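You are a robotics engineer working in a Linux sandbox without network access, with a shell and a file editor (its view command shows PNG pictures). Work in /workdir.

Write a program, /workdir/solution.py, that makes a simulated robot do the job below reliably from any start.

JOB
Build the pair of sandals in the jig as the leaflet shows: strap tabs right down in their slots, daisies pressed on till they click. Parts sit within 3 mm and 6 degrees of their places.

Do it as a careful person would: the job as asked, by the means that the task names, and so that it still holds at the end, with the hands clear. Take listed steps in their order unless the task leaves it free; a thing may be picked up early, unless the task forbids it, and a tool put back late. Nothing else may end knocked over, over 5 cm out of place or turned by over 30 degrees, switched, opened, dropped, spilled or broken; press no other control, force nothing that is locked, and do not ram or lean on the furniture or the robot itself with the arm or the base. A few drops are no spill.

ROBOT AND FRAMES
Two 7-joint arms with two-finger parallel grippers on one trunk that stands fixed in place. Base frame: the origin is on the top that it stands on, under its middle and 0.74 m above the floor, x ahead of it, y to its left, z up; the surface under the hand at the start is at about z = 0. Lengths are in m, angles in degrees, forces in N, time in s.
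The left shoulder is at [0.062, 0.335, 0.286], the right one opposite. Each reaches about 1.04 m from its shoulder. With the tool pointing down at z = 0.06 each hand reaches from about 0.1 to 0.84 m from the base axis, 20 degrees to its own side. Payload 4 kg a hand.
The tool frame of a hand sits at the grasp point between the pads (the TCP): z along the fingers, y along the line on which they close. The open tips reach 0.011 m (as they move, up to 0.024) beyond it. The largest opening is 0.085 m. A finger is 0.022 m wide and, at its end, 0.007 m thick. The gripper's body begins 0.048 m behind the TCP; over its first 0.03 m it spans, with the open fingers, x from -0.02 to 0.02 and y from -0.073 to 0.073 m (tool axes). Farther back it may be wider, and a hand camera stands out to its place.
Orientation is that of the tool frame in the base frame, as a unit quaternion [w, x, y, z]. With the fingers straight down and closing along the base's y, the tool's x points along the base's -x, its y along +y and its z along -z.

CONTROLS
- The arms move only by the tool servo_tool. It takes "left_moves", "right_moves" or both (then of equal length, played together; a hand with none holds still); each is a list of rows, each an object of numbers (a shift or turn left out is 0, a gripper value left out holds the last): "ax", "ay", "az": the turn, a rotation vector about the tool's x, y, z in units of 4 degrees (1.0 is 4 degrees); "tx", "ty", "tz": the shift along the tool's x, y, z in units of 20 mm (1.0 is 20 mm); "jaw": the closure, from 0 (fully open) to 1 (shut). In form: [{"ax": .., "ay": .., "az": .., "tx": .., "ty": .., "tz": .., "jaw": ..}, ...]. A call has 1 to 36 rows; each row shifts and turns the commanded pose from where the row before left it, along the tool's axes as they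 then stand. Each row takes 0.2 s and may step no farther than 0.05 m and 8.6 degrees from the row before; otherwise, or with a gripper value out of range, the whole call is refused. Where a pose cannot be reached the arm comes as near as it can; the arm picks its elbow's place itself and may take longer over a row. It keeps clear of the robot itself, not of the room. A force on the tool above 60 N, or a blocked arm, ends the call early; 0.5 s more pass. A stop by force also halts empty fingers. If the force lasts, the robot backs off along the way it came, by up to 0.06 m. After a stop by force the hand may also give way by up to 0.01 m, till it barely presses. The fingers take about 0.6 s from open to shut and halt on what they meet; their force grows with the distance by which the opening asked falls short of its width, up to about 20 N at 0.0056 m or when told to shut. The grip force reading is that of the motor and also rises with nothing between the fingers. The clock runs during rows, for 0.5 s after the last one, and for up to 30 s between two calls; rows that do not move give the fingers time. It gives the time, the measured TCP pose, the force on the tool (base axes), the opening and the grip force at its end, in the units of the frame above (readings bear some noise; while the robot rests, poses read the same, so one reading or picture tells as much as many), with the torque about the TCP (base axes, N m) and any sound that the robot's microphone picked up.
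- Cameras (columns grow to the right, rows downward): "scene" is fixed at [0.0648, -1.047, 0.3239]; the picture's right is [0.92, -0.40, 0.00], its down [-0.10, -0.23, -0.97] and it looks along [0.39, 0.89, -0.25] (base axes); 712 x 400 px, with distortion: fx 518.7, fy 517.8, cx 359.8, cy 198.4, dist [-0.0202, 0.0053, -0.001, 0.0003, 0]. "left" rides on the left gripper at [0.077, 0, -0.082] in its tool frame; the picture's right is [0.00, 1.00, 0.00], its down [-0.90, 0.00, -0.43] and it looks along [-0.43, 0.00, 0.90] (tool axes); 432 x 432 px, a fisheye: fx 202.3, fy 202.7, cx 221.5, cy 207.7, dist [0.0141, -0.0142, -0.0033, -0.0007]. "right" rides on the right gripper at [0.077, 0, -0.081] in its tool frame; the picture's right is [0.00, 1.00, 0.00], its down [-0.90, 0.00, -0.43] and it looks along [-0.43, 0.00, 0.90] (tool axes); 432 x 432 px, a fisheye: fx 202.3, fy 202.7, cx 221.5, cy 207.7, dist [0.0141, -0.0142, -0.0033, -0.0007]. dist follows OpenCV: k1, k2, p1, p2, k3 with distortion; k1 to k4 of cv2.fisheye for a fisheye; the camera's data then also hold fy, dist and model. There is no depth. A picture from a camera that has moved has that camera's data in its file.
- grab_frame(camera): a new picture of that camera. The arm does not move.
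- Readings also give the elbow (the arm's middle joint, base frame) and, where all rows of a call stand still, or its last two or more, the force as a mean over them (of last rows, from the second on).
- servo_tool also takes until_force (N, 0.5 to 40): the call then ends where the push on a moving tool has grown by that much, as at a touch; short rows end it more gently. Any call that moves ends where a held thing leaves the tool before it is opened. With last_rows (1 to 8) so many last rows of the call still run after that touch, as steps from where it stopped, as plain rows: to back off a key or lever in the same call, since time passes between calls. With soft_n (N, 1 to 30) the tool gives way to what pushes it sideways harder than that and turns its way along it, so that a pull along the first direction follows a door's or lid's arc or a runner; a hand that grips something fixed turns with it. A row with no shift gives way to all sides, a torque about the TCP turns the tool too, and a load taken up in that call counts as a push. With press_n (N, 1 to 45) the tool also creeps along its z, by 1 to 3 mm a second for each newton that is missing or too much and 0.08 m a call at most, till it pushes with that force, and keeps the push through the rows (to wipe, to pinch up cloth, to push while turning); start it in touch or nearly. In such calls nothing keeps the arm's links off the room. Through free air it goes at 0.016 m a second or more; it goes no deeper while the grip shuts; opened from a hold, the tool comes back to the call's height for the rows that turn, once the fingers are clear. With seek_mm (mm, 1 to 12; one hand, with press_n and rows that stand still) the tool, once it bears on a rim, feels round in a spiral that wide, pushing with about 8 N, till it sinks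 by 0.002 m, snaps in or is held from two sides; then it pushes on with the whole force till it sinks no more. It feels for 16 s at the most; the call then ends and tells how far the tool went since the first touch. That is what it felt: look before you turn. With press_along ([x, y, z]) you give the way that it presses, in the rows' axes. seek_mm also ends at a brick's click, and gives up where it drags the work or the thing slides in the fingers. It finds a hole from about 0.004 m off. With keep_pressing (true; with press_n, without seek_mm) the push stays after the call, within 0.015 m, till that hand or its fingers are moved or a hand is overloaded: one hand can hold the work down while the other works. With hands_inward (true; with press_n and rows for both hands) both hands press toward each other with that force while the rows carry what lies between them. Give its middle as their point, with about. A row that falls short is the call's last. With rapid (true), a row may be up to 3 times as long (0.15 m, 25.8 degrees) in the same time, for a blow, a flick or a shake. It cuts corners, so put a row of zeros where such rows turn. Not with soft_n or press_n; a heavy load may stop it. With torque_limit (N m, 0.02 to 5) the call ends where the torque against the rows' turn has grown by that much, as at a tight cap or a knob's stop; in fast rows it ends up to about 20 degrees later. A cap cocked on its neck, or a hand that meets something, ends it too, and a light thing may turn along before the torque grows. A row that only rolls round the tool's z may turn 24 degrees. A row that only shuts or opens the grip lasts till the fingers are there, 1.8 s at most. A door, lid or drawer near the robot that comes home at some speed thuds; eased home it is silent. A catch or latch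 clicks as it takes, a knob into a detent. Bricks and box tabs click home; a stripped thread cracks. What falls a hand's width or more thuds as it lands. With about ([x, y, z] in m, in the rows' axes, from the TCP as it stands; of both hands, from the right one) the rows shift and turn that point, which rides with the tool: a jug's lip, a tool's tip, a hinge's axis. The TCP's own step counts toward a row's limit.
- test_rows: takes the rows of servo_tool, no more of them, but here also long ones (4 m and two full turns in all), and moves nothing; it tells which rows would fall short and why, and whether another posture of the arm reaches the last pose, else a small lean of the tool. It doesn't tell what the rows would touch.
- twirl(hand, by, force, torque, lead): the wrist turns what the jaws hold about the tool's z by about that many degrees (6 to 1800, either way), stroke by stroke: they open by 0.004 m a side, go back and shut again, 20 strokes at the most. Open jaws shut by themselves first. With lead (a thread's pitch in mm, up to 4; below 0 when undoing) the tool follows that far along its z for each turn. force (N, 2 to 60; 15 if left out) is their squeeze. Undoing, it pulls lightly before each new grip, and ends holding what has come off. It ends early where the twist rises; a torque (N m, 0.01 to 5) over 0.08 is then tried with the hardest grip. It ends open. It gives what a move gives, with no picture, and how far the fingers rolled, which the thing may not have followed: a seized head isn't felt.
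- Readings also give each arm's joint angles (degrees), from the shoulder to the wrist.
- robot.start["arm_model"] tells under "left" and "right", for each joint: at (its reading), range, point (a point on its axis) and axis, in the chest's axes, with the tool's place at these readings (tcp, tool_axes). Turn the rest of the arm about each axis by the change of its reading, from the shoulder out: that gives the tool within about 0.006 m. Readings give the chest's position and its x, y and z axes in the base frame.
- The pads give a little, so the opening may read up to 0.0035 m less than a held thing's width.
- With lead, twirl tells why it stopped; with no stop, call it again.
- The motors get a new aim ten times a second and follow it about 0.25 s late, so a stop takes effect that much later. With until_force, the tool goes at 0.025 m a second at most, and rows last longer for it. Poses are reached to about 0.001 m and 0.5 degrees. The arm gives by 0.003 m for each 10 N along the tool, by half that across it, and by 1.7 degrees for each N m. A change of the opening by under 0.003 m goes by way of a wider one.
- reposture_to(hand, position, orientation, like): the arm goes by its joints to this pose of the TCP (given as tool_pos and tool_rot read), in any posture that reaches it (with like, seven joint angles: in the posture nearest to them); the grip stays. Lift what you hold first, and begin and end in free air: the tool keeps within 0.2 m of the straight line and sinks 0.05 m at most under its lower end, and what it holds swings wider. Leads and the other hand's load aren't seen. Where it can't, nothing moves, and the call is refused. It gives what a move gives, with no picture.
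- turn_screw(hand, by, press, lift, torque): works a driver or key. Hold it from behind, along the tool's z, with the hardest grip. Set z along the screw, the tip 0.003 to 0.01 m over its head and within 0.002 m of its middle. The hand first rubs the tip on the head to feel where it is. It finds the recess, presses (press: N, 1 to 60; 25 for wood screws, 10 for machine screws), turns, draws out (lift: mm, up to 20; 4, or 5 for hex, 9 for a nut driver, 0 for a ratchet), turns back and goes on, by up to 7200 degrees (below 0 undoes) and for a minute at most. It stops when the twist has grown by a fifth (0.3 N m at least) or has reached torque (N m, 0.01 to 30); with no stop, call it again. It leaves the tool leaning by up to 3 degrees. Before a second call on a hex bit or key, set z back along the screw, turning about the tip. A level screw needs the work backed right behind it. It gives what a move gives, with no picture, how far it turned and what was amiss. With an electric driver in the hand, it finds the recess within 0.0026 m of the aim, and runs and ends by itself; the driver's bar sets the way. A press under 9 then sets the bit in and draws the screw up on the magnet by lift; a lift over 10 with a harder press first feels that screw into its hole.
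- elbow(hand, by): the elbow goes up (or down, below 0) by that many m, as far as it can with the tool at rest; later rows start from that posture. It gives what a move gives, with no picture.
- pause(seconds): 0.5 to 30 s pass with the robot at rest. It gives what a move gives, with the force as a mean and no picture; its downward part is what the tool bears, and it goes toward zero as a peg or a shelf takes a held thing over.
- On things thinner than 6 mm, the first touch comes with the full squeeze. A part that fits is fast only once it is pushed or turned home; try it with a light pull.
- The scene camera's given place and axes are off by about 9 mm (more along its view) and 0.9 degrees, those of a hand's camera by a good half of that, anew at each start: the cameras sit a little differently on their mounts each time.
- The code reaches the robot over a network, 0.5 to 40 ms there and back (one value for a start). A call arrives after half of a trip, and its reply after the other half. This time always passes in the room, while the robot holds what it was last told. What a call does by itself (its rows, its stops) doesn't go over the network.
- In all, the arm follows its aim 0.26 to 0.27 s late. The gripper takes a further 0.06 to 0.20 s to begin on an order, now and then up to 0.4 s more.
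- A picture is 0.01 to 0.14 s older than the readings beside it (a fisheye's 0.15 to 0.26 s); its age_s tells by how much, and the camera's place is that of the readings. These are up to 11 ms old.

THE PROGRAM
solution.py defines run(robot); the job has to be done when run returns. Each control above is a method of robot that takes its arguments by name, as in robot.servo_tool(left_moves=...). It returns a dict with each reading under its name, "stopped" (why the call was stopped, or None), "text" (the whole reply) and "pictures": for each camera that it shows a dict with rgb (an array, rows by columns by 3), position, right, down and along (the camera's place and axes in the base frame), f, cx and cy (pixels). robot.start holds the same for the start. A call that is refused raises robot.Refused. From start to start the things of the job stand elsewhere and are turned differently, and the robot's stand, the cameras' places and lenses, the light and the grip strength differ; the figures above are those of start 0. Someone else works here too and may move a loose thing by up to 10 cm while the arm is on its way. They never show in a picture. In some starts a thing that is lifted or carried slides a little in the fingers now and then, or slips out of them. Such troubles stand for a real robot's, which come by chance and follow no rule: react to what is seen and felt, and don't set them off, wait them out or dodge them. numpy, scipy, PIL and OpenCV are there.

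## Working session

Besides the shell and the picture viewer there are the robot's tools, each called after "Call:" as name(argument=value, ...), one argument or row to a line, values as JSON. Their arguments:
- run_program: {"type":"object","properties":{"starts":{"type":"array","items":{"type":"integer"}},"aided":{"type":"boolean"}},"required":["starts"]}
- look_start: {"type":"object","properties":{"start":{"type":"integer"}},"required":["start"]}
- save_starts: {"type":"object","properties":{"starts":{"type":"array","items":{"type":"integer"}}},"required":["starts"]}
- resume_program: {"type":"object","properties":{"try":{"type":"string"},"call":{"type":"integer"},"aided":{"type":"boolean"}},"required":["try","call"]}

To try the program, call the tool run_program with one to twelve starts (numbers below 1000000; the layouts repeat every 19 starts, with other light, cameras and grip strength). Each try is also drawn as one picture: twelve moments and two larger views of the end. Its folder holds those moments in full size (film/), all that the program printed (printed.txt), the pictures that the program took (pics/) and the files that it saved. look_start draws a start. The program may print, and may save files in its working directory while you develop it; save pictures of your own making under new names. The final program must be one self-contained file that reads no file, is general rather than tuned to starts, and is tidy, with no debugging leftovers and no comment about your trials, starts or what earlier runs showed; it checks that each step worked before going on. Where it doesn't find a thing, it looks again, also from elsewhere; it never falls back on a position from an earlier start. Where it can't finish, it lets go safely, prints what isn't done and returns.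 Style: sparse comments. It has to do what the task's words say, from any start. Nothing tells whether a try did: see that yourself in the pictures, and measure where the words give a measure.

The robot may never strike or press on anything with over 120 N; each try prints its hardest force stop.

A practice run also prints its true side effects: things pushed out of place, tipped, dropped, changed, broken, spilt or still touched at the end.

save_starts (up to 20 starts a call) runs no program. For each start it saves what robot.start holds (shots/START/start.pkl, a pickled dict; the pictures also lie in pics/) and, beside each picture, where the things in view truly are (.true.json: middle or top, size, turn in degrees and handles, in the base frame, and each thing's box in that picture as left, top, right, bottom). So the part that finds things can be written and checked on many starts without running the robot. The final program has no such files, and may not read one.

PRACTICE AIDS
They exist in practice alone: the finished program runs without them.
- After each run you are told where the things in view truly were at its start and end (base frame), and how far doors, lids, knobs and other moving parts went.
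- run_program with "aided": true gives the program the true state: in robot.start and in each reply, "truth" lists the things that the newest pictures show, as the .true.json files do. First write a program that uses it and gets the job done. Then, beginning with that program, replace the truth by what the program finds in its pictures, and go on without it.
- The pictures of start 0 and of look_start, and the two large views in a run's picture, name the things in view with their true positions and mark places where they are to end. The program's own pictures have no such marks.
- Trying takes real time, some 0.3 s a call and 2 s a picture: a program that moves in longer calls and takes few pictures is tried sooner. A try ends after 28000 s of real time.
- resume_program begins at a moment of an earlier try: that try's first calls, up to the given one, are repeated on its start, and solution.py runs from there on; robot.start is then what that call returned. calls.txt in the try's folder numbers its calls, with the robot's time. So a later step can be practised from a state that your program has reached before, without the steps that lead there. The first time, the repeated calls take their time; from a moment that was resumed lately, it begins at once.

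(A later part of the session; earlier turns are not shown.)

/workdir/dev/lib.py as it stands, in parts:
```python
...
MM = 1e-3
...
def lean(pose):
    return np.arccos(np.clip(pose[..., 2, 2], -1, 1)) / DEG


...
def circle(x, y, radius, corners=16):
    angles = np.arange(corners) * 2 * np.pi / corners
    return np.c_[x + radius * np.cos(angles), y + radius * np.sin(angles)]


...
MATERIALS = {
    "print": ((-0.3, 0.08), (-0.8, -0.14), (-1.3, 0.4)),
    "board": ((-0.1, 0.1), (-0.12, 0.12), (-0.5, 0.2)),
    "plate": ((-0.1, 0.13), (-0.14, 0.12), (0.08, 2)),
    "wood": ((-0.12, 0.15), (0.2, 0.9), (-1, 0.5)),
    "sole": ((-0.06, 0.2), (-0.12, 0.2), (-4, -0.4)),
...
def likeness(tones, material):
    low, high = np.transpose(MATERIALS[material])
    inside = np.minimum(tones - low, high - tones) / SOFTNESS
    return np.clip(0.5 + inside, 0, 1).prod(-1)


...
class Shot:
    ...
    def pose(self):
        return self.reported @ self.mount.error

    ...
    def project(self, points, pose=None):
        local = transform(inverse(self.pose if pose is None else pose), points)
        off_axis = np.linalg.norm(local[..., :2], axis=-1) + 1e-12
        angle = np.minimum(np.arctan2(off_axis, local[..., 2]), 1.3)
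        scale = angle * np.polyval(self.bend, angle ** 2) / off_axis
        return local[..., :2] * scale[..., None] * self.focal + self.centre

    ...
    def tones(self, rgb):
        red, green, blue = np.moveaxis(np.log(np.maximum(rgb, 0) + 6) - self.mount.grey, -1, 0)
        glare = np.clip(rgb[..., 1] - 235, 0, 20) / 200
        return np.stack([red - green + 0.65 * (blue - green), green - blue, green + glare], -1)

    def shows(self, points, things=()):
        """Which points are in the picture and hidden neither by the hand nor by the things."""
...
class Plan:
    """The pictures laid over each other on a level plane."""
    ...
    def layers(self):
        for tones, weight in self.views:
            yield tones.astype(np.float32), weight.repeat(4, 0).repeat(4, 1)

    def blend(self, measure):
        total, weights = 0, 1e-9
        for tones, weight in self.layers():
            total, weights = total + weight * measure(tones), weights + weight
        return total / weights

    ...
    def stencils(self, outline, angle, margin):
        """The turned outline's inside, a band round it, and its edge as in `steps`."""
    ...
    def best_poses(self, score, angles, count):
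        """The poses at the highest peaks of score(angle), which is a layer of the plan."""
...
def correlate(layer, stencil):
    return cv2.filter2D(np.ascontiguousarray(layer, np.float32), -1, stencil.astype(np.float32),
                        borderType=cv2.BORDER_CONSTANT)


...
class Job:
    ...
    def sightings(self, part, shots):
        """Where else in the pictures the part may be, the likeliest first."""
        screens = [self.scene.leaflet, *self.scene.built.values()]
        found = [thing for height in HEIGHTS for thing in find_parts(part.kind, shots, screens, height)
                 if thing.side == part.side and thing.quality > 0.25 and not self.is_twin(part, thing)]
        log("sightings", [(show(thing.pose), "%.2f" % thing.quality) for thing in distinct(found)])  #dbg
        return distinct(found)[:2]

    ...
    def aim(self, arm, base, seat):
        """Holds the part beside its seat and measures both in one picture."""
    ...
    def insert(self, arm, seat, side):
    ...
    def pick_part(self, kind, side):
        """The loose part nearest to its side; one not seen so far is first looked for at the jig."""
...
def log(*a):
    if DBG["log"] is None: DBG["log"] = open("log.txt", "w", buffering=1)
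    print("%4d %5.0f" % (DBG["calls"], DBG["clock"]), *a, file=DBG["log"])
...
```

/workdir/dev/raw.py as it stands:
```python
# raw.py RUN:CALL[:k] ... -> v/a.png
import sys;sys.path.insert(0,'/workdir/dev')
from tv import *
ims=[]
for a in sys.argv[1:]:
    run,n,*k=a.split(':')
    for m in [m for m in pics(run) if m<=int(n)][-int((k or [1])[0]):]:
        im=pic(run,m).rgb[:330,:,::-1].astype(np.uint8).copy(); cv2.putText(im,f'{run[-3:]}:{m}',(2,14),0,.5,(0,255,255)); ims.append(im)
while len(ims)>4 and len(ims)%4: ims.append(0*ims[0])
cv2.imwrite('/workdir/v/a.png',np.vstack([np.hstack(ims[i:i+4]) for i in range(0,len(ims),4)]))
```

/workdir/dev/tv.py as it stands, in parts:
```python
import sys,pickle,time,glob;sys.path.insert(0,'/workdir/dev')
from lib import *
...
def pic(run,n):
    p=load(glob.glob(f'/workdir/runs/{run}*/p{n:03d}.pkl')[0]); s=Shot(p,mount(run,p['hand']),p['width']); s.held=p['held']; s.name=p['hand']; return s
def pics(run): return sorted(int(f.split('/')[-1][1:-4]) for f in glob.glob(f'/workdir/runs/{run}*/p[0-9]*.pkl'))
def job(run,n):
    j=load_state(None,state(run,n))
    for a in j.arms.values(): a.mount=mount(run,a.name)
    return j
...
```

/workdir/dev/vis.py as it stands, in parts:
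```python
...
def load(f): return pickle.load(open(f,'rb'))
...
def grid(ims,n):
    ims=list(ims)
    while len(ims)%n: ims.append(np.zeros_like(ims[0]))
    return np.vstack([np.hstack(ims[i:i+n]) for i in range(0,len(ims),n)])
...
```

View /workdir/v/a.png

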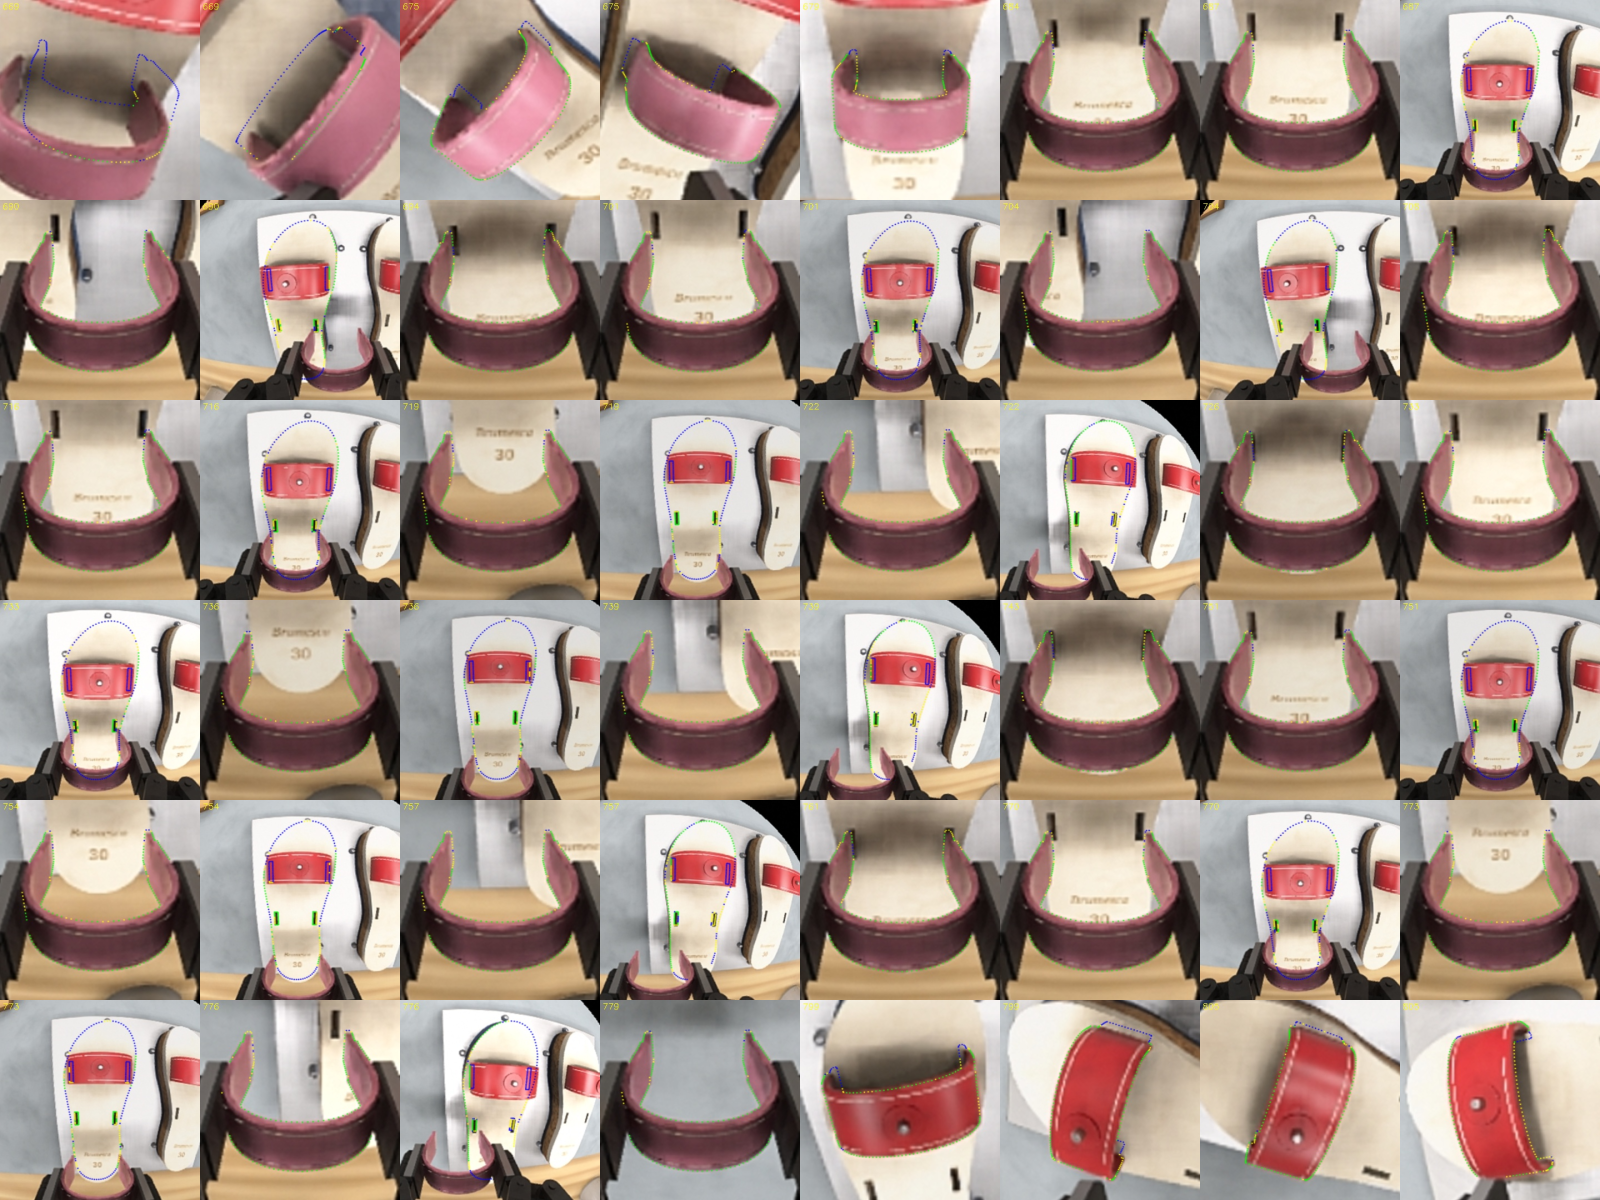

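```bash
cd /workdir && awk '$1>=663 && $1<=675' runs/025_start118/log.txt | cut -c1-130; ./E 025_start118 830 1060 | grep -v -E "grip|hover|width" | cut -c1-110 | awk '!/ at \[/{if(p)print p; p=""; print} / at \[/{p=$0}' | grep -v RETRY; echo; grep -h "seated rise" runs/02[23]*/log.txt | python3 -c "
import sys,re,numpy as np,collections
D=collections.defaultdict(list)
for l in sys.stdin:
    m=re.search(r'rise (\S+) ([a-z ]+) \[.* d \[(.*)\] q (\S+)',l); d=np.array(m[3].split(),float); D[m[2]].append((float(m[1]),np.hypot(*d[:2]),abs(d[5]),float(m[4])))
for k,v in D.items(): v=np.array(v); print(k,len(v),'max',v.max(0).round(1),'med',np.median(v,0).round(2),'minq',v[:,3].min())
"; python3 dev/raw.py 025_start114:252:2 025_start114:262:2 025_start126:1075:2 025_start127:378:2 025_start117:1140:2 025_start118:1000 025_start118:1045
```

```text
 663  1094    . left 6  err 2.1 0.2 [327.8  45.9 193. ] F [-0.4  0.2 -0.7] J [ 50  18   5 108  -2  53 -44] w 0.0 
 665  1096    . left 5  err 1.4 0.2 [323.9  43.1 113.4] F [-0.2 -0.5 -0.2] J [ 52  26   7 114  -4  40 -56] w 84.6 
 668  1099    . left 11  err 14.4 2.0 [282.4   2.1 113.8] F [ 6.3  0.  22. ] J [ 50  27  -9 113   9  39 -18] w 84.1 
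 669  1099 locate instep strap [322.1 45.8 13.4] yaw -178.2 lean 6.3 d [-6.7  2.8  3.4  6.4  3.4  1.5] q 0.20
 669  1099 sightings [('[326.6 51.3 40.4] yaw 0.4 lean 0.5', '0.80'), ('[297.5 25.7 15.7] yaw 25.6 lean 27.3', '0.41')]
 671  1109    . left 4  err 14.7 2.3 [319.9  56.5 129.2] F [-0.3  0.5 -0.4] J [ 36  25 -12 113   5  45  -4] w 84.9 
 674  1112    . left 11  err 1.9 0.2 [302.  111.4 133.1] F [ 0.5 -0.2  0.3] J [ 45  18   4 123  -2  39 -53] w 84.9 
 675  1112 locate instep strap [324.1 50.2 44.9] yaw -0.3 lean 3.2 d [-2.5 -1.1  4.5 -2.7  2.  -0.7] q 0.81
 675  1112 plan l3/3(0.3) l0/0(0.3) 2
 833  1281 base footbed [334.8 45.4 45.3] yaw -0.2 lean 0.0 q 0.54
 841  1291    at [ 0.2 -0.9  3.4 -0.2  0.2  0. ] [-0.6 -0.1  2.8]
 845  1295 base footbed [334.6 45.3 45.3] yaw -0.2 lean 0.0 q 0.58
 854  1306    at [-0.6  0.2  3.8 -0.3  0.1 -0.2] [ 1.4 -1.5 -0.1]
 858  1309 base footbed [333.4 45.7 45.3] yaw 0.2 lean 0.0 q 0.56
 867  1320    at [-0.5 -1.5  3.4  0.1  0.1 -0.1] [-0.3  0.9  0.2]
 871  1324 base footbed [334.1 45.2 45.3] yaw -0.2 lean 0.0 q 0.59
 879  1334    at [ 0.6 -1.1  3.2 -0.4  0.3  0.2] [ 0.9 -0.6  1.8]
 883  1338 base footbed [334.5 45.1 45.3] yaw 0.5 lean 0.0 q 0.54
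 891  1348    at [ 0.8 -0.1  3.8 -0.3 -0.2 -0.3] [0.3 0.6 0.6]
 895  1352 base footbed [334.1 46.0 45.4] yaw 0.7 lean 0.0 q 0.62
 904  1363    at [ 0.9 -0.6  3.7 -0.2  0.4 -0. ] [1.  0.4 0.1]
 908  1366 base footbed [334.0 45.5 45.4] yaw 0.8 lean 0.0 q 0.55
 916  1377    at [-0.2 -0.8  3.9  0.1  0.2  0.1] [-0.4  0.1  0.6]
 920  1380 base footbed [332.7 44.3 45.4] yaw 0.5 lean 0.0 q 0.56
 929  1391    at [-0.2 -0.5  3.8 -0.3  0.2  0. ] [-0.5  0.8  2.4]
 930  1394 SETBACK the toe strap does not go home
 953  1422 seated rise 4.7 footbed [332.3 44.1 49.3] yaw -0.5 lean 0.3 q 0.68
 959  1426 seated rise 4.3 footbed [332.6 43.9 49.0] yaw 0.2 lean 0.3 q 0.66
 965  1431 seated rise 4.0 footbed [332.3 44.3 48.7] yaw -0.5 lean 0.3 q 0.72
 965  1431 UNSEATED footbed 1
 965  1431 ===== footbed 1
 971  1435 locate footbed [332.3 43.8 49.5] yaw 0.3 lean 2.6 q 0.87
 971  1435 plan l3/3(0.0) l0/0(0.0) 2
 983  1448 base cork [332.5 41.2 29.2] yaw 1.7 lean 0.0 q 0.48
 986  1450 base cork [332.5 46.1 29.2] yaw -1.1 lean 0.0 q 0.71
 993  1459    at [ 0.4 -0.4  8.4 -0.3  0.  -0.2] [ 0.7 -0.3  2.7]
 997  1462 base cork [332.2 41.4 29.2] yaw 1.6 lean 0.0 q 0.47
1004  1469    at [0.  0.1 8.8 0.2 0.  0.1] [ 0.8 -0.1  1.1]
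1008  1472 base cork [331.9 42.5 29.2] yaw 1.4 lean 0.0 q 0.51
1015  1480    at [-0.7  0.1  9.3  0.1  0.   0. ] [-1.   0.1  0.7]
1019  1483 base cork [332.5 41.6 29.2] yaw 1.3 lean 0.0 q 0.52
1026  1490    at [-0.8  0.1  8.6  0.1 -0.   0.2] [-0.4 -0.8  0.5]
1030  1494 base cork [332.2 41.7 29.2] yaw 1.5 lean 0.0 q 0.54
1036  1500    at [ 0.   0.8  7.2  0.2  0.  -0.4] [1.2 3.5 3. ]
1039  1503 SETBACK the left hand did not get where it was sent
1049  1516 locate footbed [323.7 124.6 83.9] yaw 0.3 lean 24.0 q 0.13
1049  1516 sightings []
1058  1548 sightings []

sole 28 max [0.8 1.2 0.4 0.9] med [0.3  0.5  0.1  0.89] minq 0.83
cork 28 max [0.9 1.4 0.6 0.9] med [0.4  0.57 0.2  0.86] minq 0.81
footbed 28 max [1.  1.6 0.4 0.9] med [0.2  0.64 0.1  0.9 ] minq 0.77
toe strap 54 max [1.3 2.7 1.2 0.9] med [0.45 0.61 0.2  0.84] minq 0.7
instep strap 52 max [0.9 2.3 0.8 0.9] med [0.3  0.64 0.2  0.82] minq 0.76
daisy 54 max [1.2 2.4 6.4 0.8] med [0.3  0.32 0.65 0.68] minq 0.57
```

View /workdir/v/a.png

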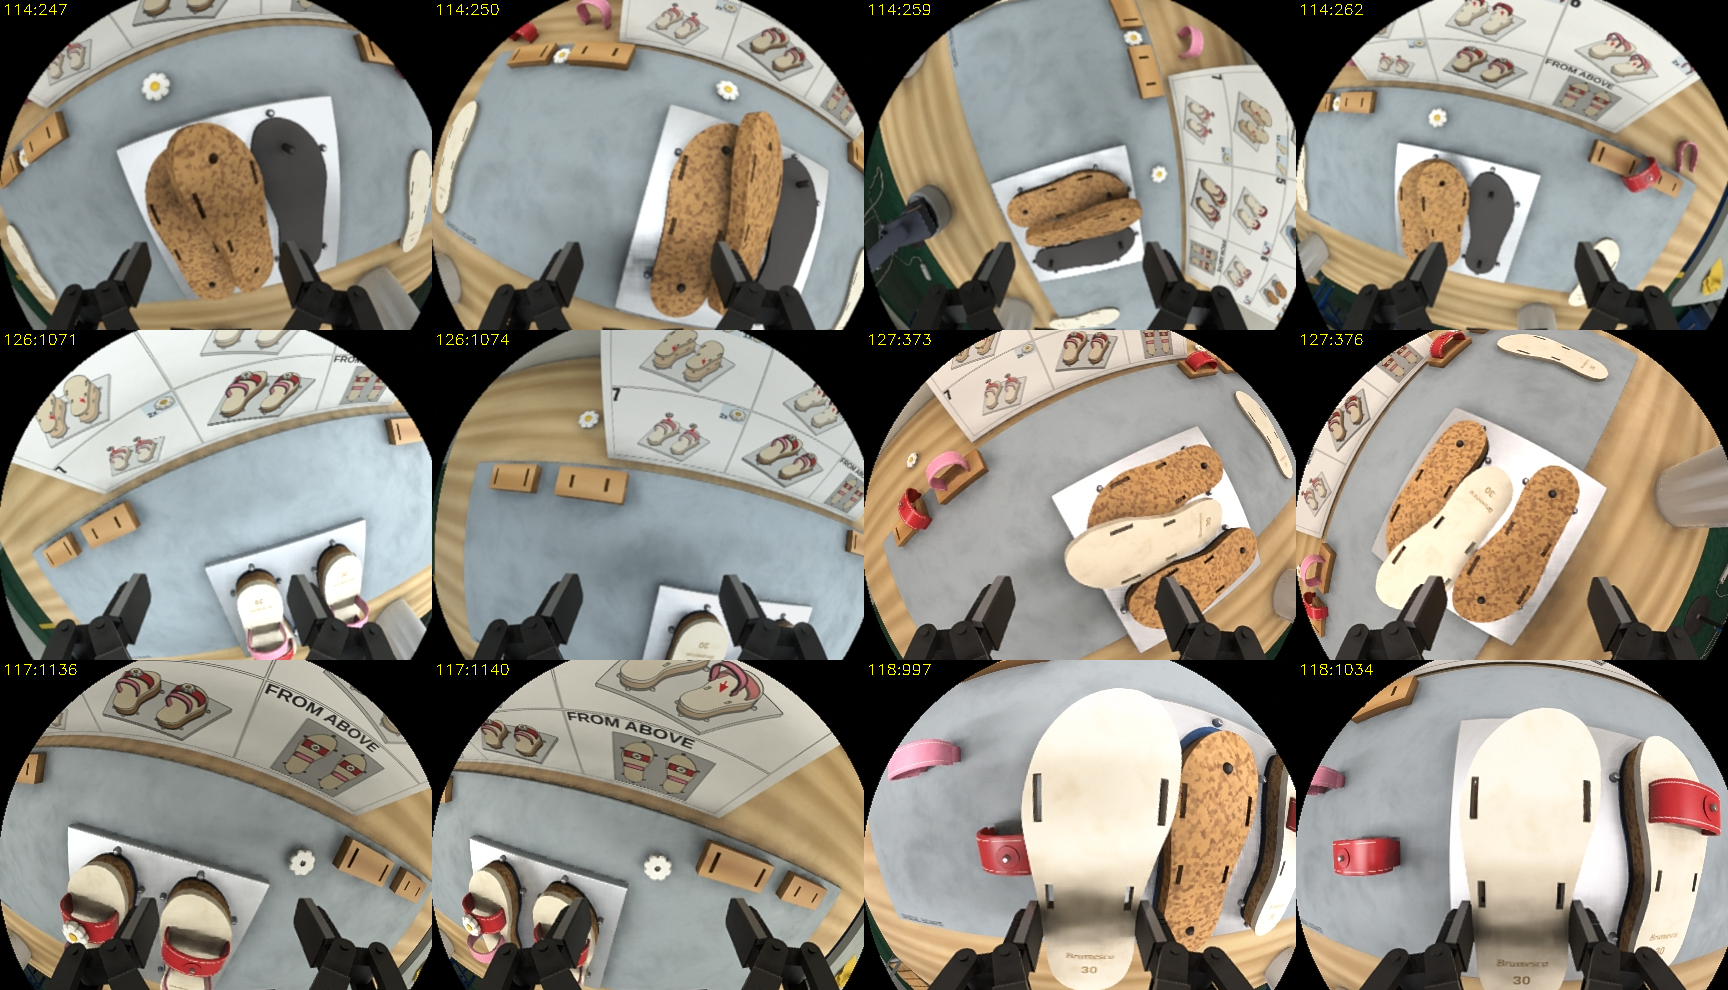

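```bash
cd /workdir && W=125 ./E 025_start127 360 480 | grep -v "locate.*q 0.[0-4]"; echo; W=170 ./E 025_start126 1050 1110; echo; for r in 116 118 126 128; do grep -B2 -E "SETBACK the (fingers|left hand|right hand)" runs/025_start$r/log.txt | sed -E 's/ J \[[^]]*\]//; s/ d \[[^]]*\]//' | cut -c1-150; done
```

```text
 361   649 DROP footbed [324.5 -110.1 73.1] yaw 88.9 lean 0.5
 363   652 SETBACK the footbed slipped out of the fingers
 370   658 sightings [('[309.1 -114.5 55.1] yaw 82.4 lean 21.2', '0.33')]
 376   692 locate footbed [307.3 -111.6 46.2] yaw 79.8 lean 20.3 q 0.59
 376   692 plan r20/19(3.3) r0/20(3.3) 66
 382   704 hover footbed [309.4 -111.0 46.3] yaw 79.6 lean 20.4 q 0.50
 385   710 width 0.0049 0.075 off -1.3 -3.4
 386   712 SETBACK the fingers did not close on the footbed
 395   725 sightings [('[309.9 -108.1 51.0] yaw 93.8 lean 15.9', '0.44'), ('[511.9 -157.4 20.7] yaw -95.7 lean 49.2', '0.28')
 401   758 locate footbed [312.6 -107.5 44.3] yaw 92.9 lean 25.6 q 0.92
 401   758 SETBACK the hands cannot get at the footbed
 402   761 PUSH left [266.2 -24.5 67.2] yaw 0.0 lean 180.0 [ 34.64101615 -20.           0.        ]
 415   779 sightings []
 424   819 sightings [('[307.0 -116.9 41.7] yaw 75.2 lean 25.0', '0.84'), ('[326.5 -425.1 32.7] yaw -165.1 lean 11.5', '0.32'
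 430   854 locate footbed [306.8 -117.1 42.2] yaw 75.4 lean 25.2 q 0.90
 430   854 SETBACK the hands cannot get at the footbed
 431   857 PUSH left [298.9 -14.7 77.5] yaw 0.0 lean 180.0 [ 20.         -34.64101615   0.        ]
 444   873 sightings [('[311.0 -145.9 52.8] yaw 74.8 lean 9.8', '0.55'), ('[321.8 -428.7 22.3] yaw -166.1 lean 6.3', '0.29'),
 450   907 locate footbed [315.3 -146.7 44.7] yaw 73.3 lean 20.3 q 0.77
 450   907 SETBACK the hands cannot get at the footbed
 451   910 PUSH left [342.3 -37.0 83.7] yaw 0.0 lean 180.0 [ -0. -40.   0.]
 464   926 sightings [('[301.5 -178.8 54.8] yaw 72.6 lean 3.7', '0.34'), ('[329.0 -437.1 20.4] yaw 2.0 lean 3.7', '0.28')]
 470   959 locate footbed [306.5 -178.9 43.6] yaw 75.4 lean 14.9 q 0.68
 470   959 plan l15/10(3.6) l0/10(3.3) 34
 474   964 hover footbed [307.1 -179.3 43.3] yaw 75.3 lean 14.4 q 0.49
 477   971 width 0.005 0.075 off -0.9 1.0
 478   974 SETBACK the fingers did not close on the footbed

1050  1905 hover daisy [423.7 13.4 8.9] yaw 5.9 lean 0.0 q 0.57
1053  1911 width 0.0286 0.027 off 0.6 0.3
1055  1913 grip [-1.  -0.1 -0.  -0.1 -0.   0.1] q 0.55
1057  1916 DROP daisy [184.6 -124.5 113.1] yaw -1.4 lean 0.3
1059  1918 SETBACK the daisy slipped out of the fingers
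1068  1935 locate daisy [184.7 -124.4 10.0] yaw -1.4 lean 0.0 q 0.00
1068  1935 sightings [('[421.2 -32.1 87.1] yaw -96.5 lean 177.6', '0.26'), ('[182.5 -472.1 36.4] yaw -59.9 lean 176.9', '0.25')]
1074  1949 locate daisy [418.1 -34.0 87.4] yaw -119.2 lean 177.7 q 0.02
1080  1958 locate daisy [192.1 -474.6 35.9] yaw -55.4 lean 173.2 q 0.02
1089  1972 sightings [('[517.6 98.8 50.0] yaw 25.8 lean 7.3', '0.73'), ('[500.9 78.0 84.3] yaw -129.2 lean 169.1', '0.52'), ('[219.6 -837.2 20.5] yaw 8.1 lean 175.2', '0.
1097  1994 locate daisy [513.9 97.8 50.6] yaw 36.8 lean 7.2 q 0.07
1103  1997 locate daisy [500.4 78.5 82.9] yaw -106.1 lean 169.5 q 0.07

 415   705    . right 5  err 2.9 0.3 [339.2  50.5 100.9] F [-0.7 -0.9 -0.4] w 85.3 
 416   705 hover footbed [297.8 24.5 19.7] yaw 13.5 lean 9.7 q 0.94
 416   705 SETBACK the fingers cannot get round the footbed
--
 901  1504    . right 31  err 2.4 0.3 [452.5 -21.6  99.1] F [-0.5  0.  -0.6] w 45.1 
 902  1504 hover daisy [402.5 -32.8 18.1] yaw 8.7 lean 42.8 q 0.69
 902  1504 SETBACK the fingers cannot get round the daisy
 575   955 hover toe strap [530.4 -156.6 23.6] yaw -19.7 lean 90.8 q 0.72
 576   958    . right 4 {'until_force': 5} err 11.3 0.2 [ 478.6 -163.9   64.3] F [-0.1 -0.9  0.6] w 21.6 stopped in row 2: touch
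 576   958 SETBACK the fingers cannot get round the toe strap
--
1037  1502 RETRY
1039  1503    . left 5  err 15.0 3.2 [296.9 129.  103.3] F [-4.7  8.2 42.8] w 57.4 
1039  1503 SETBACK the left hand did not get where it was sent
 654  1251 hover toe strap [186.7 -276.7 54.8] yaw 138.5 lean 151.9 q 0.83
 655  1254    . right 4 {'until_force': 5} err 12.2 0.2 [ 242.  -261.3   69.7] F [ 0.1 -1.3  0.6] w 21.6 stopped in row 2: touch
 655  1254 SETBACK the fingers cannot get round the toe strap
--
 753  1417 hover toe strap [535.3 227.7 14.1] yaw 49.5 lean 89.7 q 0.76
 754  1420    . left 4 {'until_force': 5} err 15.6 0.4 [576.3 271.1  50.7] F [-0.1  0.   0.2] w 22.1 stopped in row 2: touch
 754  1420 SETBACK the fingers cannot get round the toe strap
--
 993  1816 hover instep strap [356.7 119.3 14.9] yaw 98.6 lean 88.2 q 0.61
 994  1819    . right 4 {'until_force': 5} err 11.4 0.1 [387.1  48.6  51.2] F [-0.5 -0.3  0.3] w 21.5 stopped in row 2: touch
 994  1819 SETBACK the fingers cannot get round the instep strap
 177   295    . left 4 {'until_force': 5} err 1.0 0.1 [316.3  27.6  40.6] F [ 0.4 -0.2  0.5] w 75.1 
 178   296    . left 3 {'until_force': 5} err 9.8 0.3 [316.8  27.   39.7] F [-0.7 -0.7  1.4] w 75.3 stopped in row 1: touch
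 178   296 SETBACK the fingers cannot get round the cork
--
 802  1308 TEST left hand would fall short: row 14 (row 14: the arm would meet the other arm; short by 0.007 m and 0.0 degrees; another posture of the
 803  1308 TEST left hand would fall short: row 14 (row 14: the arm would meet the other arm; short by 0.008 m and 0.0 degrees; another posture of the
 803  1308 SETBACK the left hand has no clear way
```

```bash
cd /workdir && grep -h -E "width [0-9.]+ 0.004 |width [0-9.]+ 0.0(196|277)" runs/025*/log.txt; cat > dev/crop.py <<'EOF'
# crop.py RUN lo hi x y z [size] : crops round a point in all pictures that show it
import sys;sys.path.insert(0,'/workdir/dev')
from tv import *
run=sys.argv[1]; lo,hi=map(int,sys.argv[2:4]); P=np.array([list(map(float,sys.argv[4:7]))])*1e-3; n=int((sys.argv[7:] or [80])[0]); ims=[]
for m in pics(run):
    if lo<=m<=hi and len(ims)<16:
        s=pic(run,m)
        if s.shows(P)[0]:
            im=cv2.resize(cv2.getRectSubPix(s.rgb[...,::-1].astype(np.uint8),(n,n),tuple(map(float,s.project(P)[0]))),(200,200),interpolation=cv2.INTER_CUBIC); cv2.putText(im,str(m),(2,14),0,.5,(0,0,255)); ims.append(im)
cv2.imwrite('/workdir/v/a.png',grid(ims,8))
EOF
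python3 dev/crop.py 025_start126 1058 1420 188 -91 27; grep -h -A12 "DROP daisy" runs/025*/log.txt | grep DROP; for r in 116 117 128; do W=190 ./E 025_start$r | awk '/===== daisy/{p=1} p' | grep -E "DROP|sight|locate.*q 0.[5-9]|plan" | head -14; done
```

```text
 723  1377 width 0.0044 0.004 off -0.2 -1.3
 830  1548 width 0.0279 0.0277 off -0.6 0.4
 491   832 width 0.0279 0.0277 off -0.0 0.2
 592   988 width 0.0079 0.004 off -0.7 -0.7
 669  1279 width 0.0041 0.004 off 0.5 -0.7
 474   789 width 0.028 0.0277 off -0.1 -0.4
 814  1330 DROP daisy [403.2 -34.2 112.2] yaw 39.6 lean 0.2
 974  1596 DROP daisy [364.9 -222.9 98.1] yaw 73.1 lean 0.3
1066  1897 DROP daisy [425.9 86.3 112.6] yaw -89.4 lean 0.2
1121  1971 DROP daisy [452.1 -179.9 112.6] yaw 142.3 lean 0.2
1057  1916 DROP daisy [184.6 -124.5 113.1] yaw -1.4 lean 0.3
 867  1410 DROP daisy [366.7 -74.3 113.4] yaw 90.8 lean 0.4
 929  1496 DROP daisy [381.3 -216.7 113.7] yaw 133.9 lean 0.2
 803  1311 locate daisy [461.5 -43.1 8.9] yaw 5.0 lean 0.0 q 0.89
 803  1311 plan l0/0(0.4) l0/0(0.0) 10
 814  1330 DROP daisy [403.2 -34.2 112.2] yaw 39.6 lean 0.2
 823  1338 sightings [('[433.2 -292.1 38.2] yaw 134.2 lean 175.3', '0.58'), ('[437.7 -254.9 60.8] yaw -117.1 lean 172.8', '0.51')]
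 848  1388 sightings [('[412.3 -288.3 70.3] yaw 0.6 lean 16.0', '0.30'), ('[420.2 -307.4 37.2] yaw 42.9 lean 7.3', '0.29'), ('[526.7 71.1 90.1] yaw -22.2 lean 175.8', '0.25')]
 888  1458 sightings [('[406.2 -33.0 14.8] yaw 4.4 lean 18.5', '0.56'), ('[428.7 -340.9 60.0] yaw -4.1 lean 21.7', '0.35'), ('[427.6 -335.0 39.7] yaw -3.9 lean 15.7', '0.30')]
 896  1490 locate daisy [403.7 -32.2 18.0] yaw 8.4 lean 42.8 q 0.68
 896  1490 plan r43/29(2.6) r0/15(1.1) 58
 911  1519 locate daisy [403.5 -32.3 18.5] yaw 15.2 lean 44.2 q 0.74
 911  1519 plan l44/16(2.7) l0/30(1.6) 66
 939  1552 plan l0/0(0.0) l0/0(0.0) 2
 963  1582 locate daisy [425.8 -324.5 9.1] yaw 43.8 lean 0.0 q 0.84
 963  1582 plan r0/0(0.8) r0/0(1.4) 50
 974  1596 DROP daisy [364.9 -222.9 98.1] yaw 73.1 lean 0.3
1055  1875 locate daisy [577.9 247.9 -1.0] yaw 22.9 lean 0.0 q 0.82
1055  1875 plan l0/0(0.5) l0/0(0.0) 10
1066  1897 DROP daisy [425.9 86.3 112.6] yaw -89.4 lean 0.2
1075  1906 locate daisy [429.9 82.6 8.6] yaw -89.8 lean 0.0 q 0.87
1075  1906 plan l0/0(0.3) l0/0(0.3) 6
1110  1954 locate daisy [683.0 -387.3 -0.1] yaw 20.9 lean 0.0 q 0.87
1110  1954 plan r0/15(1.5) r0/15(0.6) 80
1121  1971 DROP daisy [452.1 -179.9 112.6] yaw 142.3 lean 0.2
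1130  1980 sightings [('[483.3 -197.6 19.7] yaw 145.1 lean 178.4', '0.79'), ('[329.0 214.9 68.6] yaw 17.1 lean 172.3', '0.38'), ('[559.6 -99.4 63.0] yaw -58.7 lean 170.8', '0.27')]
1136  1995 locate daisy [483.2 -197.7 19.7] yaw -34.1 lean 176.7 q 0.84
1143  2002 locate daisy [483.2 -197.2 19.7] yaw -56.3 lean 177.1 q 0.81
1150  2009 locate daisy [483.0 -197.3 19.2] yaw -95.1 lean 177.6 q 0.83
1157  2017 locate daisy [482.7 -197.4 19.6] yaw 173.8 lean 175.5 q 0.85
1164  2024 locate daisy [482.9 -197.5 19.1] yaw 171.1 lean 178.2 q 0.85
 856  1389 locate daisy [670.4 177.2 -0.0] yaw 23.6 lean 0.0 q 0.85
 856  1389 plan l0/0(0.7) l0/0(0.1) 18
 867  1410 DROP daisy [366.7 -74.3 113.4] yaw 90.8 lean 0.4
 876  1419 sightings [('[354.4 2.4 5.8] yaw 15.7 lean 3.2', '0.92'), ('[383.9 -22.3 46.2] yaw 16.8 lean 12.2', '0.32')]
 882  1439 locate daisy [357.2 0.7 9.1] yaw 15.0 lean 0.0 q 0.86
 882  1439 plan l0/0(0.3) l0/0(0.4) 2
 918  1477 locate daisy [597.5 -415.0 -0.8] yaw 3.8 lean 0.0 q 0.88
 918  1477 plan r0/15(1.2) r0/15(0.6) 50
 929  1496 DROP daisy [381.3 -216.7 113.7] yaw 133.9 lean 0.2
 938  1504 sightings [('[489.6 -239.0 19.0] yaw 29.9 lean 178.7', '0.84')]
 944  1523 locate daisy [489.6 -239.5 20.2] yaw 165.1 lean 176.4 q 0.92
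 955  1542 locate daisy [489.7 -239.8 19.8] yaw 165.8 lean 175.4 q 0.89
 962  1549 locate daisy [489.6 -239.4 20.1] yaw 146.6 lean 177.1 q 0.90
 973  1568 locate daisy [489.8 -239.4 20.5] yaw 110.7 lean 176.5 q 0.87
```

View /workdir/v/a.png

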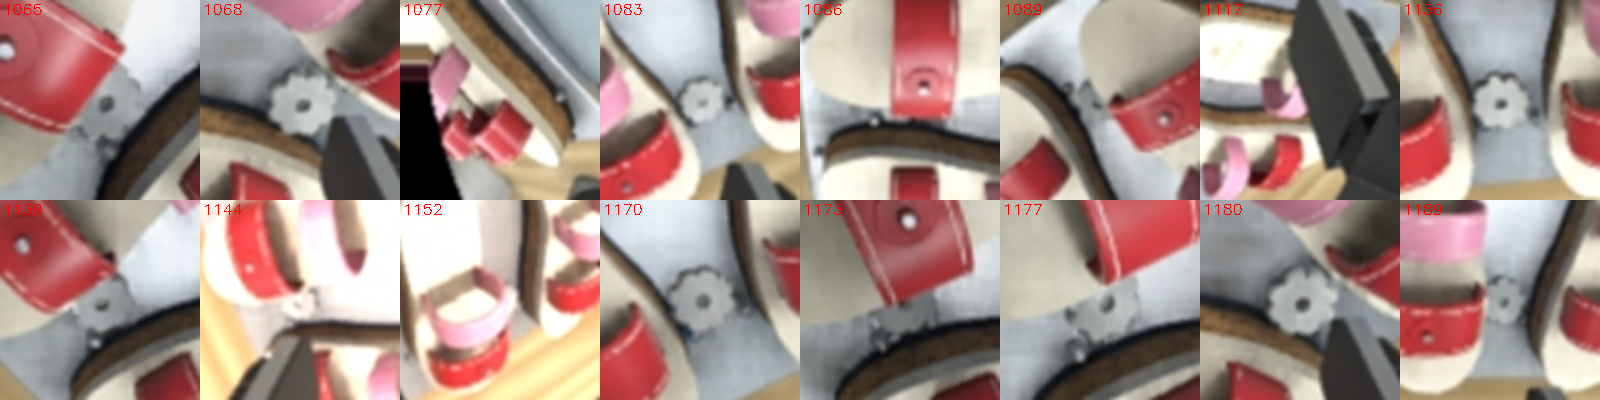

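```bash
cd /workdir
cat > dev/mklost.py <<'EOF'
import sys,re;sys.path.insert(0,'/workdir/dev')
from tv import *
cases=[]
T={('025_start114','cork'):(301,-97,49),('025_start126','daisy'):(188,-91,27)}
for f in sorted(glob.glob('/workdir/runs/02[2-9]*/log.txt')+glob.glob('/workdir/runs/03*/log.txt')):
    run=f.split('/')[-2]; L=[l for l in open(f) if l.split()[2:3] not in ([],['.']) and l.split()[0].isdigit()]; P=pics(run); guess=None; step=None
    for i,l in enumerate(L):
        n=int(l.split()[0])
        if '=====' in l: m=re.search(r'===== (.*) (-?1)',l); step=(m[1],int(m[2])); cnt=0
        if ' sightings ' in l and step:
            prev=int(L[i-1].split()[0]); views=[p for p in P if prev<p<=n] or [p for p in P if p<=n][-2:]
            truth=None
            for k in L[i:]:
                m=re.search(r'locate .*? \[(.*?)\] yaw (\S+) lean (\S+).* q (\S+)',k)
                if m and float(m[4])>.55: truth=(np.array(m[1].split(),float),float(m[3]),float(m[4])); break
                if '=====' in k: break
            if truth is None and (run,step[0]) in T: truth=(np.array(T[run,step[0]]),-1,-1)
            cnt+=1
            if truth and len(views)<=3 and cnt<12: cases.append((run,n,step,views,truth))
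pickle.dump(cases,open('/workdir/dev/lost.pkl','wb'))
import collections; print(collections.Counter(c[2][0] for c in cases))
EOF
python3 dev/mklost.py
cat > dev/lost.py <<'EOF'
# lost.py KIND [run filter]: sightings on saved searches
import sys;sys.path.insert(0,'/workdir/dev')
from tv import *
lib.log=lambda *a:None
for run,n,(kind,side),views,(p,ln,q) in load('/workdir/dev/lost.pkl'):
    if not any(k in kind for k in sys.argv[1].split(',')) or sys.argv[2:] and not any(a in f'{run}:{n}' for a in sys.argv[2:]): continue
    j=job(run,n); part=j.pick_part(kind,side); t=time.time(); S=j.sightings(part,[pic(run,v) for v in views])
    print(run[1:3]+run[9:],n,kind[:4],len(views),'lean %.0f q%.2f |'%(ln,q),' '.join('%s%.0f/l%.0f/q%.2f'%('*' if (d:=np.linalg.norm(s.pose[:3,3]*1e3-p))<14 else '',d,lean(s.pose),s.quality) for s in S),'%.0fs'%(time.time()-t),flush=True)
EOF
python3 dev/lost.py daisy
```

```text
Counter({'cork': 26, 'footbed': 24, 'sole': 13, 'daisy': 12, 'instep strap': 10, 'toe strap': 6})
2284 609 dais 2 lean 35 q0.83 | 568/l2/q0.70 *3/l25/q0.55 9s
25116 823 dais 2 lean 43 q0.68 | 262/l175/q0.58 229/l173/q0.51 9s
25116 848 dais 3 lean 43 q0.68 | 262/l16/q0.30 276/l7/q0.29 15s
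25117 1130 dais 2 lean 177 q0.84 | *0/l178/q0.79 443/l172/q0.38 8s
25126 1068 dais 2 lean 0 q0.85 | 233/l178/q0.26 717/l177/q0.25 8s
25126 1089 dais 3 lean 0 q0.85 | 73/l7/q0.73 116/l169/q0.52 8s
25126 1180 dais 2 lean 0 q0.86 | 214/l178/q0.49 7s
25126 1195 dais 3 lean 0 q0.86 | 906/l166/q0.39 1034/l174/q0.25 9s
25126 1296 dais 2 lean 0 q0.85 | 718/l5/q0.26 233/l179/q0.25 8s
25126 1317 dais 3 lean 0 q0.85 |  10s
25128 876 dais 2 lean 0 q0.86 | *5/l3/q0.92 51/l12/q0.32 9s
25128 938 dais 2 lean 176 q0.92 | *1/l179/q0.84 13s
```

```bash
cd /workdir && sed -i 's/if truth is None and (run,step\[0\]) in T/if (run,step[0]) in T/' dev/mklost.py && python3 dev/mklost.py && cat > /tmp/t.py <<'EOF'
import sys;sys.path.insert(0,'/workdir/dev')
from tv import *
lib.log=lambda *a:None
MATERIALS['dull']=((-0.1,0.14),(-0.12,0.2),(-0.7,2))
def scores(plan):
    heart=plan.stencils(circle(0,0,2.5*MM),0,7*MM)[0]
    ring=plan.stencils(circle(0,0,4.5*MM),0,5.2*MM)[1]
    around=plan.stencils(circle(0,0,12.5*MM),0,5.2*MM)[1]
    edge=plan.stencils(circle(0,0,12*MM),0,6*MM)[2]
    def flower(tones):
        blue=tones[...,2]-tones[...,1]; white=correlate(blue,ring)
        spread=np.sqrt(np.abs(correlate(blue**2,ring)-white**2))
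        c=np.minimum(white-correlate(blue,heart),2*(white-correlate(blue,around)))
        return np.tanh(c/(spread+0.05))*correlate(likeness(tones,'dull'),ring)
    def flower2(tones):
        dx, dy = np.gradient(tones * np.float32((2, 2, 1)), axis=(0, 1))
        st=((dx + 1j * dy) ** 2).sum(2) / ((dx ** 2 + dy ** 2).sum(2) + 0.003)
        return flower(tones).clip(0)*(correlate(st.real,edge.real)+correlate(st.imag,edge.imag))*3
    return [plan.blend(flower),reduce(np.maximum,(flower(t)*(w>1) for t,w in plan.layers())),plan.blend(flower2),reduce(np.maximum,(flower2(t)*(w>1) for t,w in plan.layers()))]
for run,n,(kind,side),views,(p,ln,q) in load('/workdir/dev/lost.pkl'):
    if kind!='daisy': continue
    j=job(run,n); shots=[pic(run,v) for v in views]; h=0.006 if p[2]<22 else 0.025
    plan=Plan(shots,h+.007,[j.scene.leaflet]); out=[]
    for s in scores(plan):
        P=plan.best_poses(lambda _:s,[0],25); d=[np.linalg.norm(x[:2,3]*1e3-p[:2]) for x in P]; i=np.argmin(d); a,b=((p[:2]*1e-3-plan.CORNER)/plan.CELL).round().astype(int)
        out.append('%2s %.2f/%.2f'%(i if d[i]<10 else '--',s[a-3:a+4,b-3:b+4].max(),s.max()))
    print(run,n,' | '.join(out))
EOF
python3 /tmp/t.py; python3 dev/crop.py 025_start116 815 911 403 -32 22
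```

```text
Counter({'cork': 26, 'footbed': 24, 'sole': 13, 'daisy': 12, 'instep strap': 10, 'toe strap': 6})
022_start84 609  3 0.50/0.76 |  0 1.00/1.00 |  0 0.60/0.60 |  0 1.19/1.19
025_start116 823 -- 0.46/1.00 |  0 1.00/1.00 |  1 0.73/1.62 |  1 1.45/1.62
025_start116 848 -- 0.44/0.98 |  0 1.00/1.00 |  1 0.57/1.87 |  1 1.45/1.98
025_start117 1130  0 0.95/0.95 |  0 1.00/1.00 |  0 1.23/1.23 |  0 1.71/1.71
025_start126 1068  2 0.65/0.73 |  0 0.99/0.99 |  0 0.73/0.73 |  0 1.30/1.30
025_start126 1089  9 0.57/0.99 |  1 0.92/0.99 |  1 0.46/1.36 |  0 1.49/1.49
025_start126 1180 -- 0.76/0.84 |  0 1.00/1.00 |  0 0.69/0.69 |  0 1.32/1.32
025_start126 1195  2 0.67/0.73 |  0 1.00/1.00 |  0 0.81/0.81 |  0 1.58/1.58
025_start126 1296  1 0.74/0.79 |  0 1.00/1.00 |  0 0.91/0.91 |  0 1.44/1.44
025_start126 1317  2 0.66/0.72 |  0 1.00/1.00 |  0 0.77/0.77 |  0 1.58/1.58
025_start128 876  0 1.00/1.00 |  0 1.00/1.00 |  0 1.74/1.74 |  0 1.74/1.74
025_start128 938  0 0.95/0.95 |  0 1.00/1.00 |  0 1.36/1.36 |  0 1.62/1.62
```

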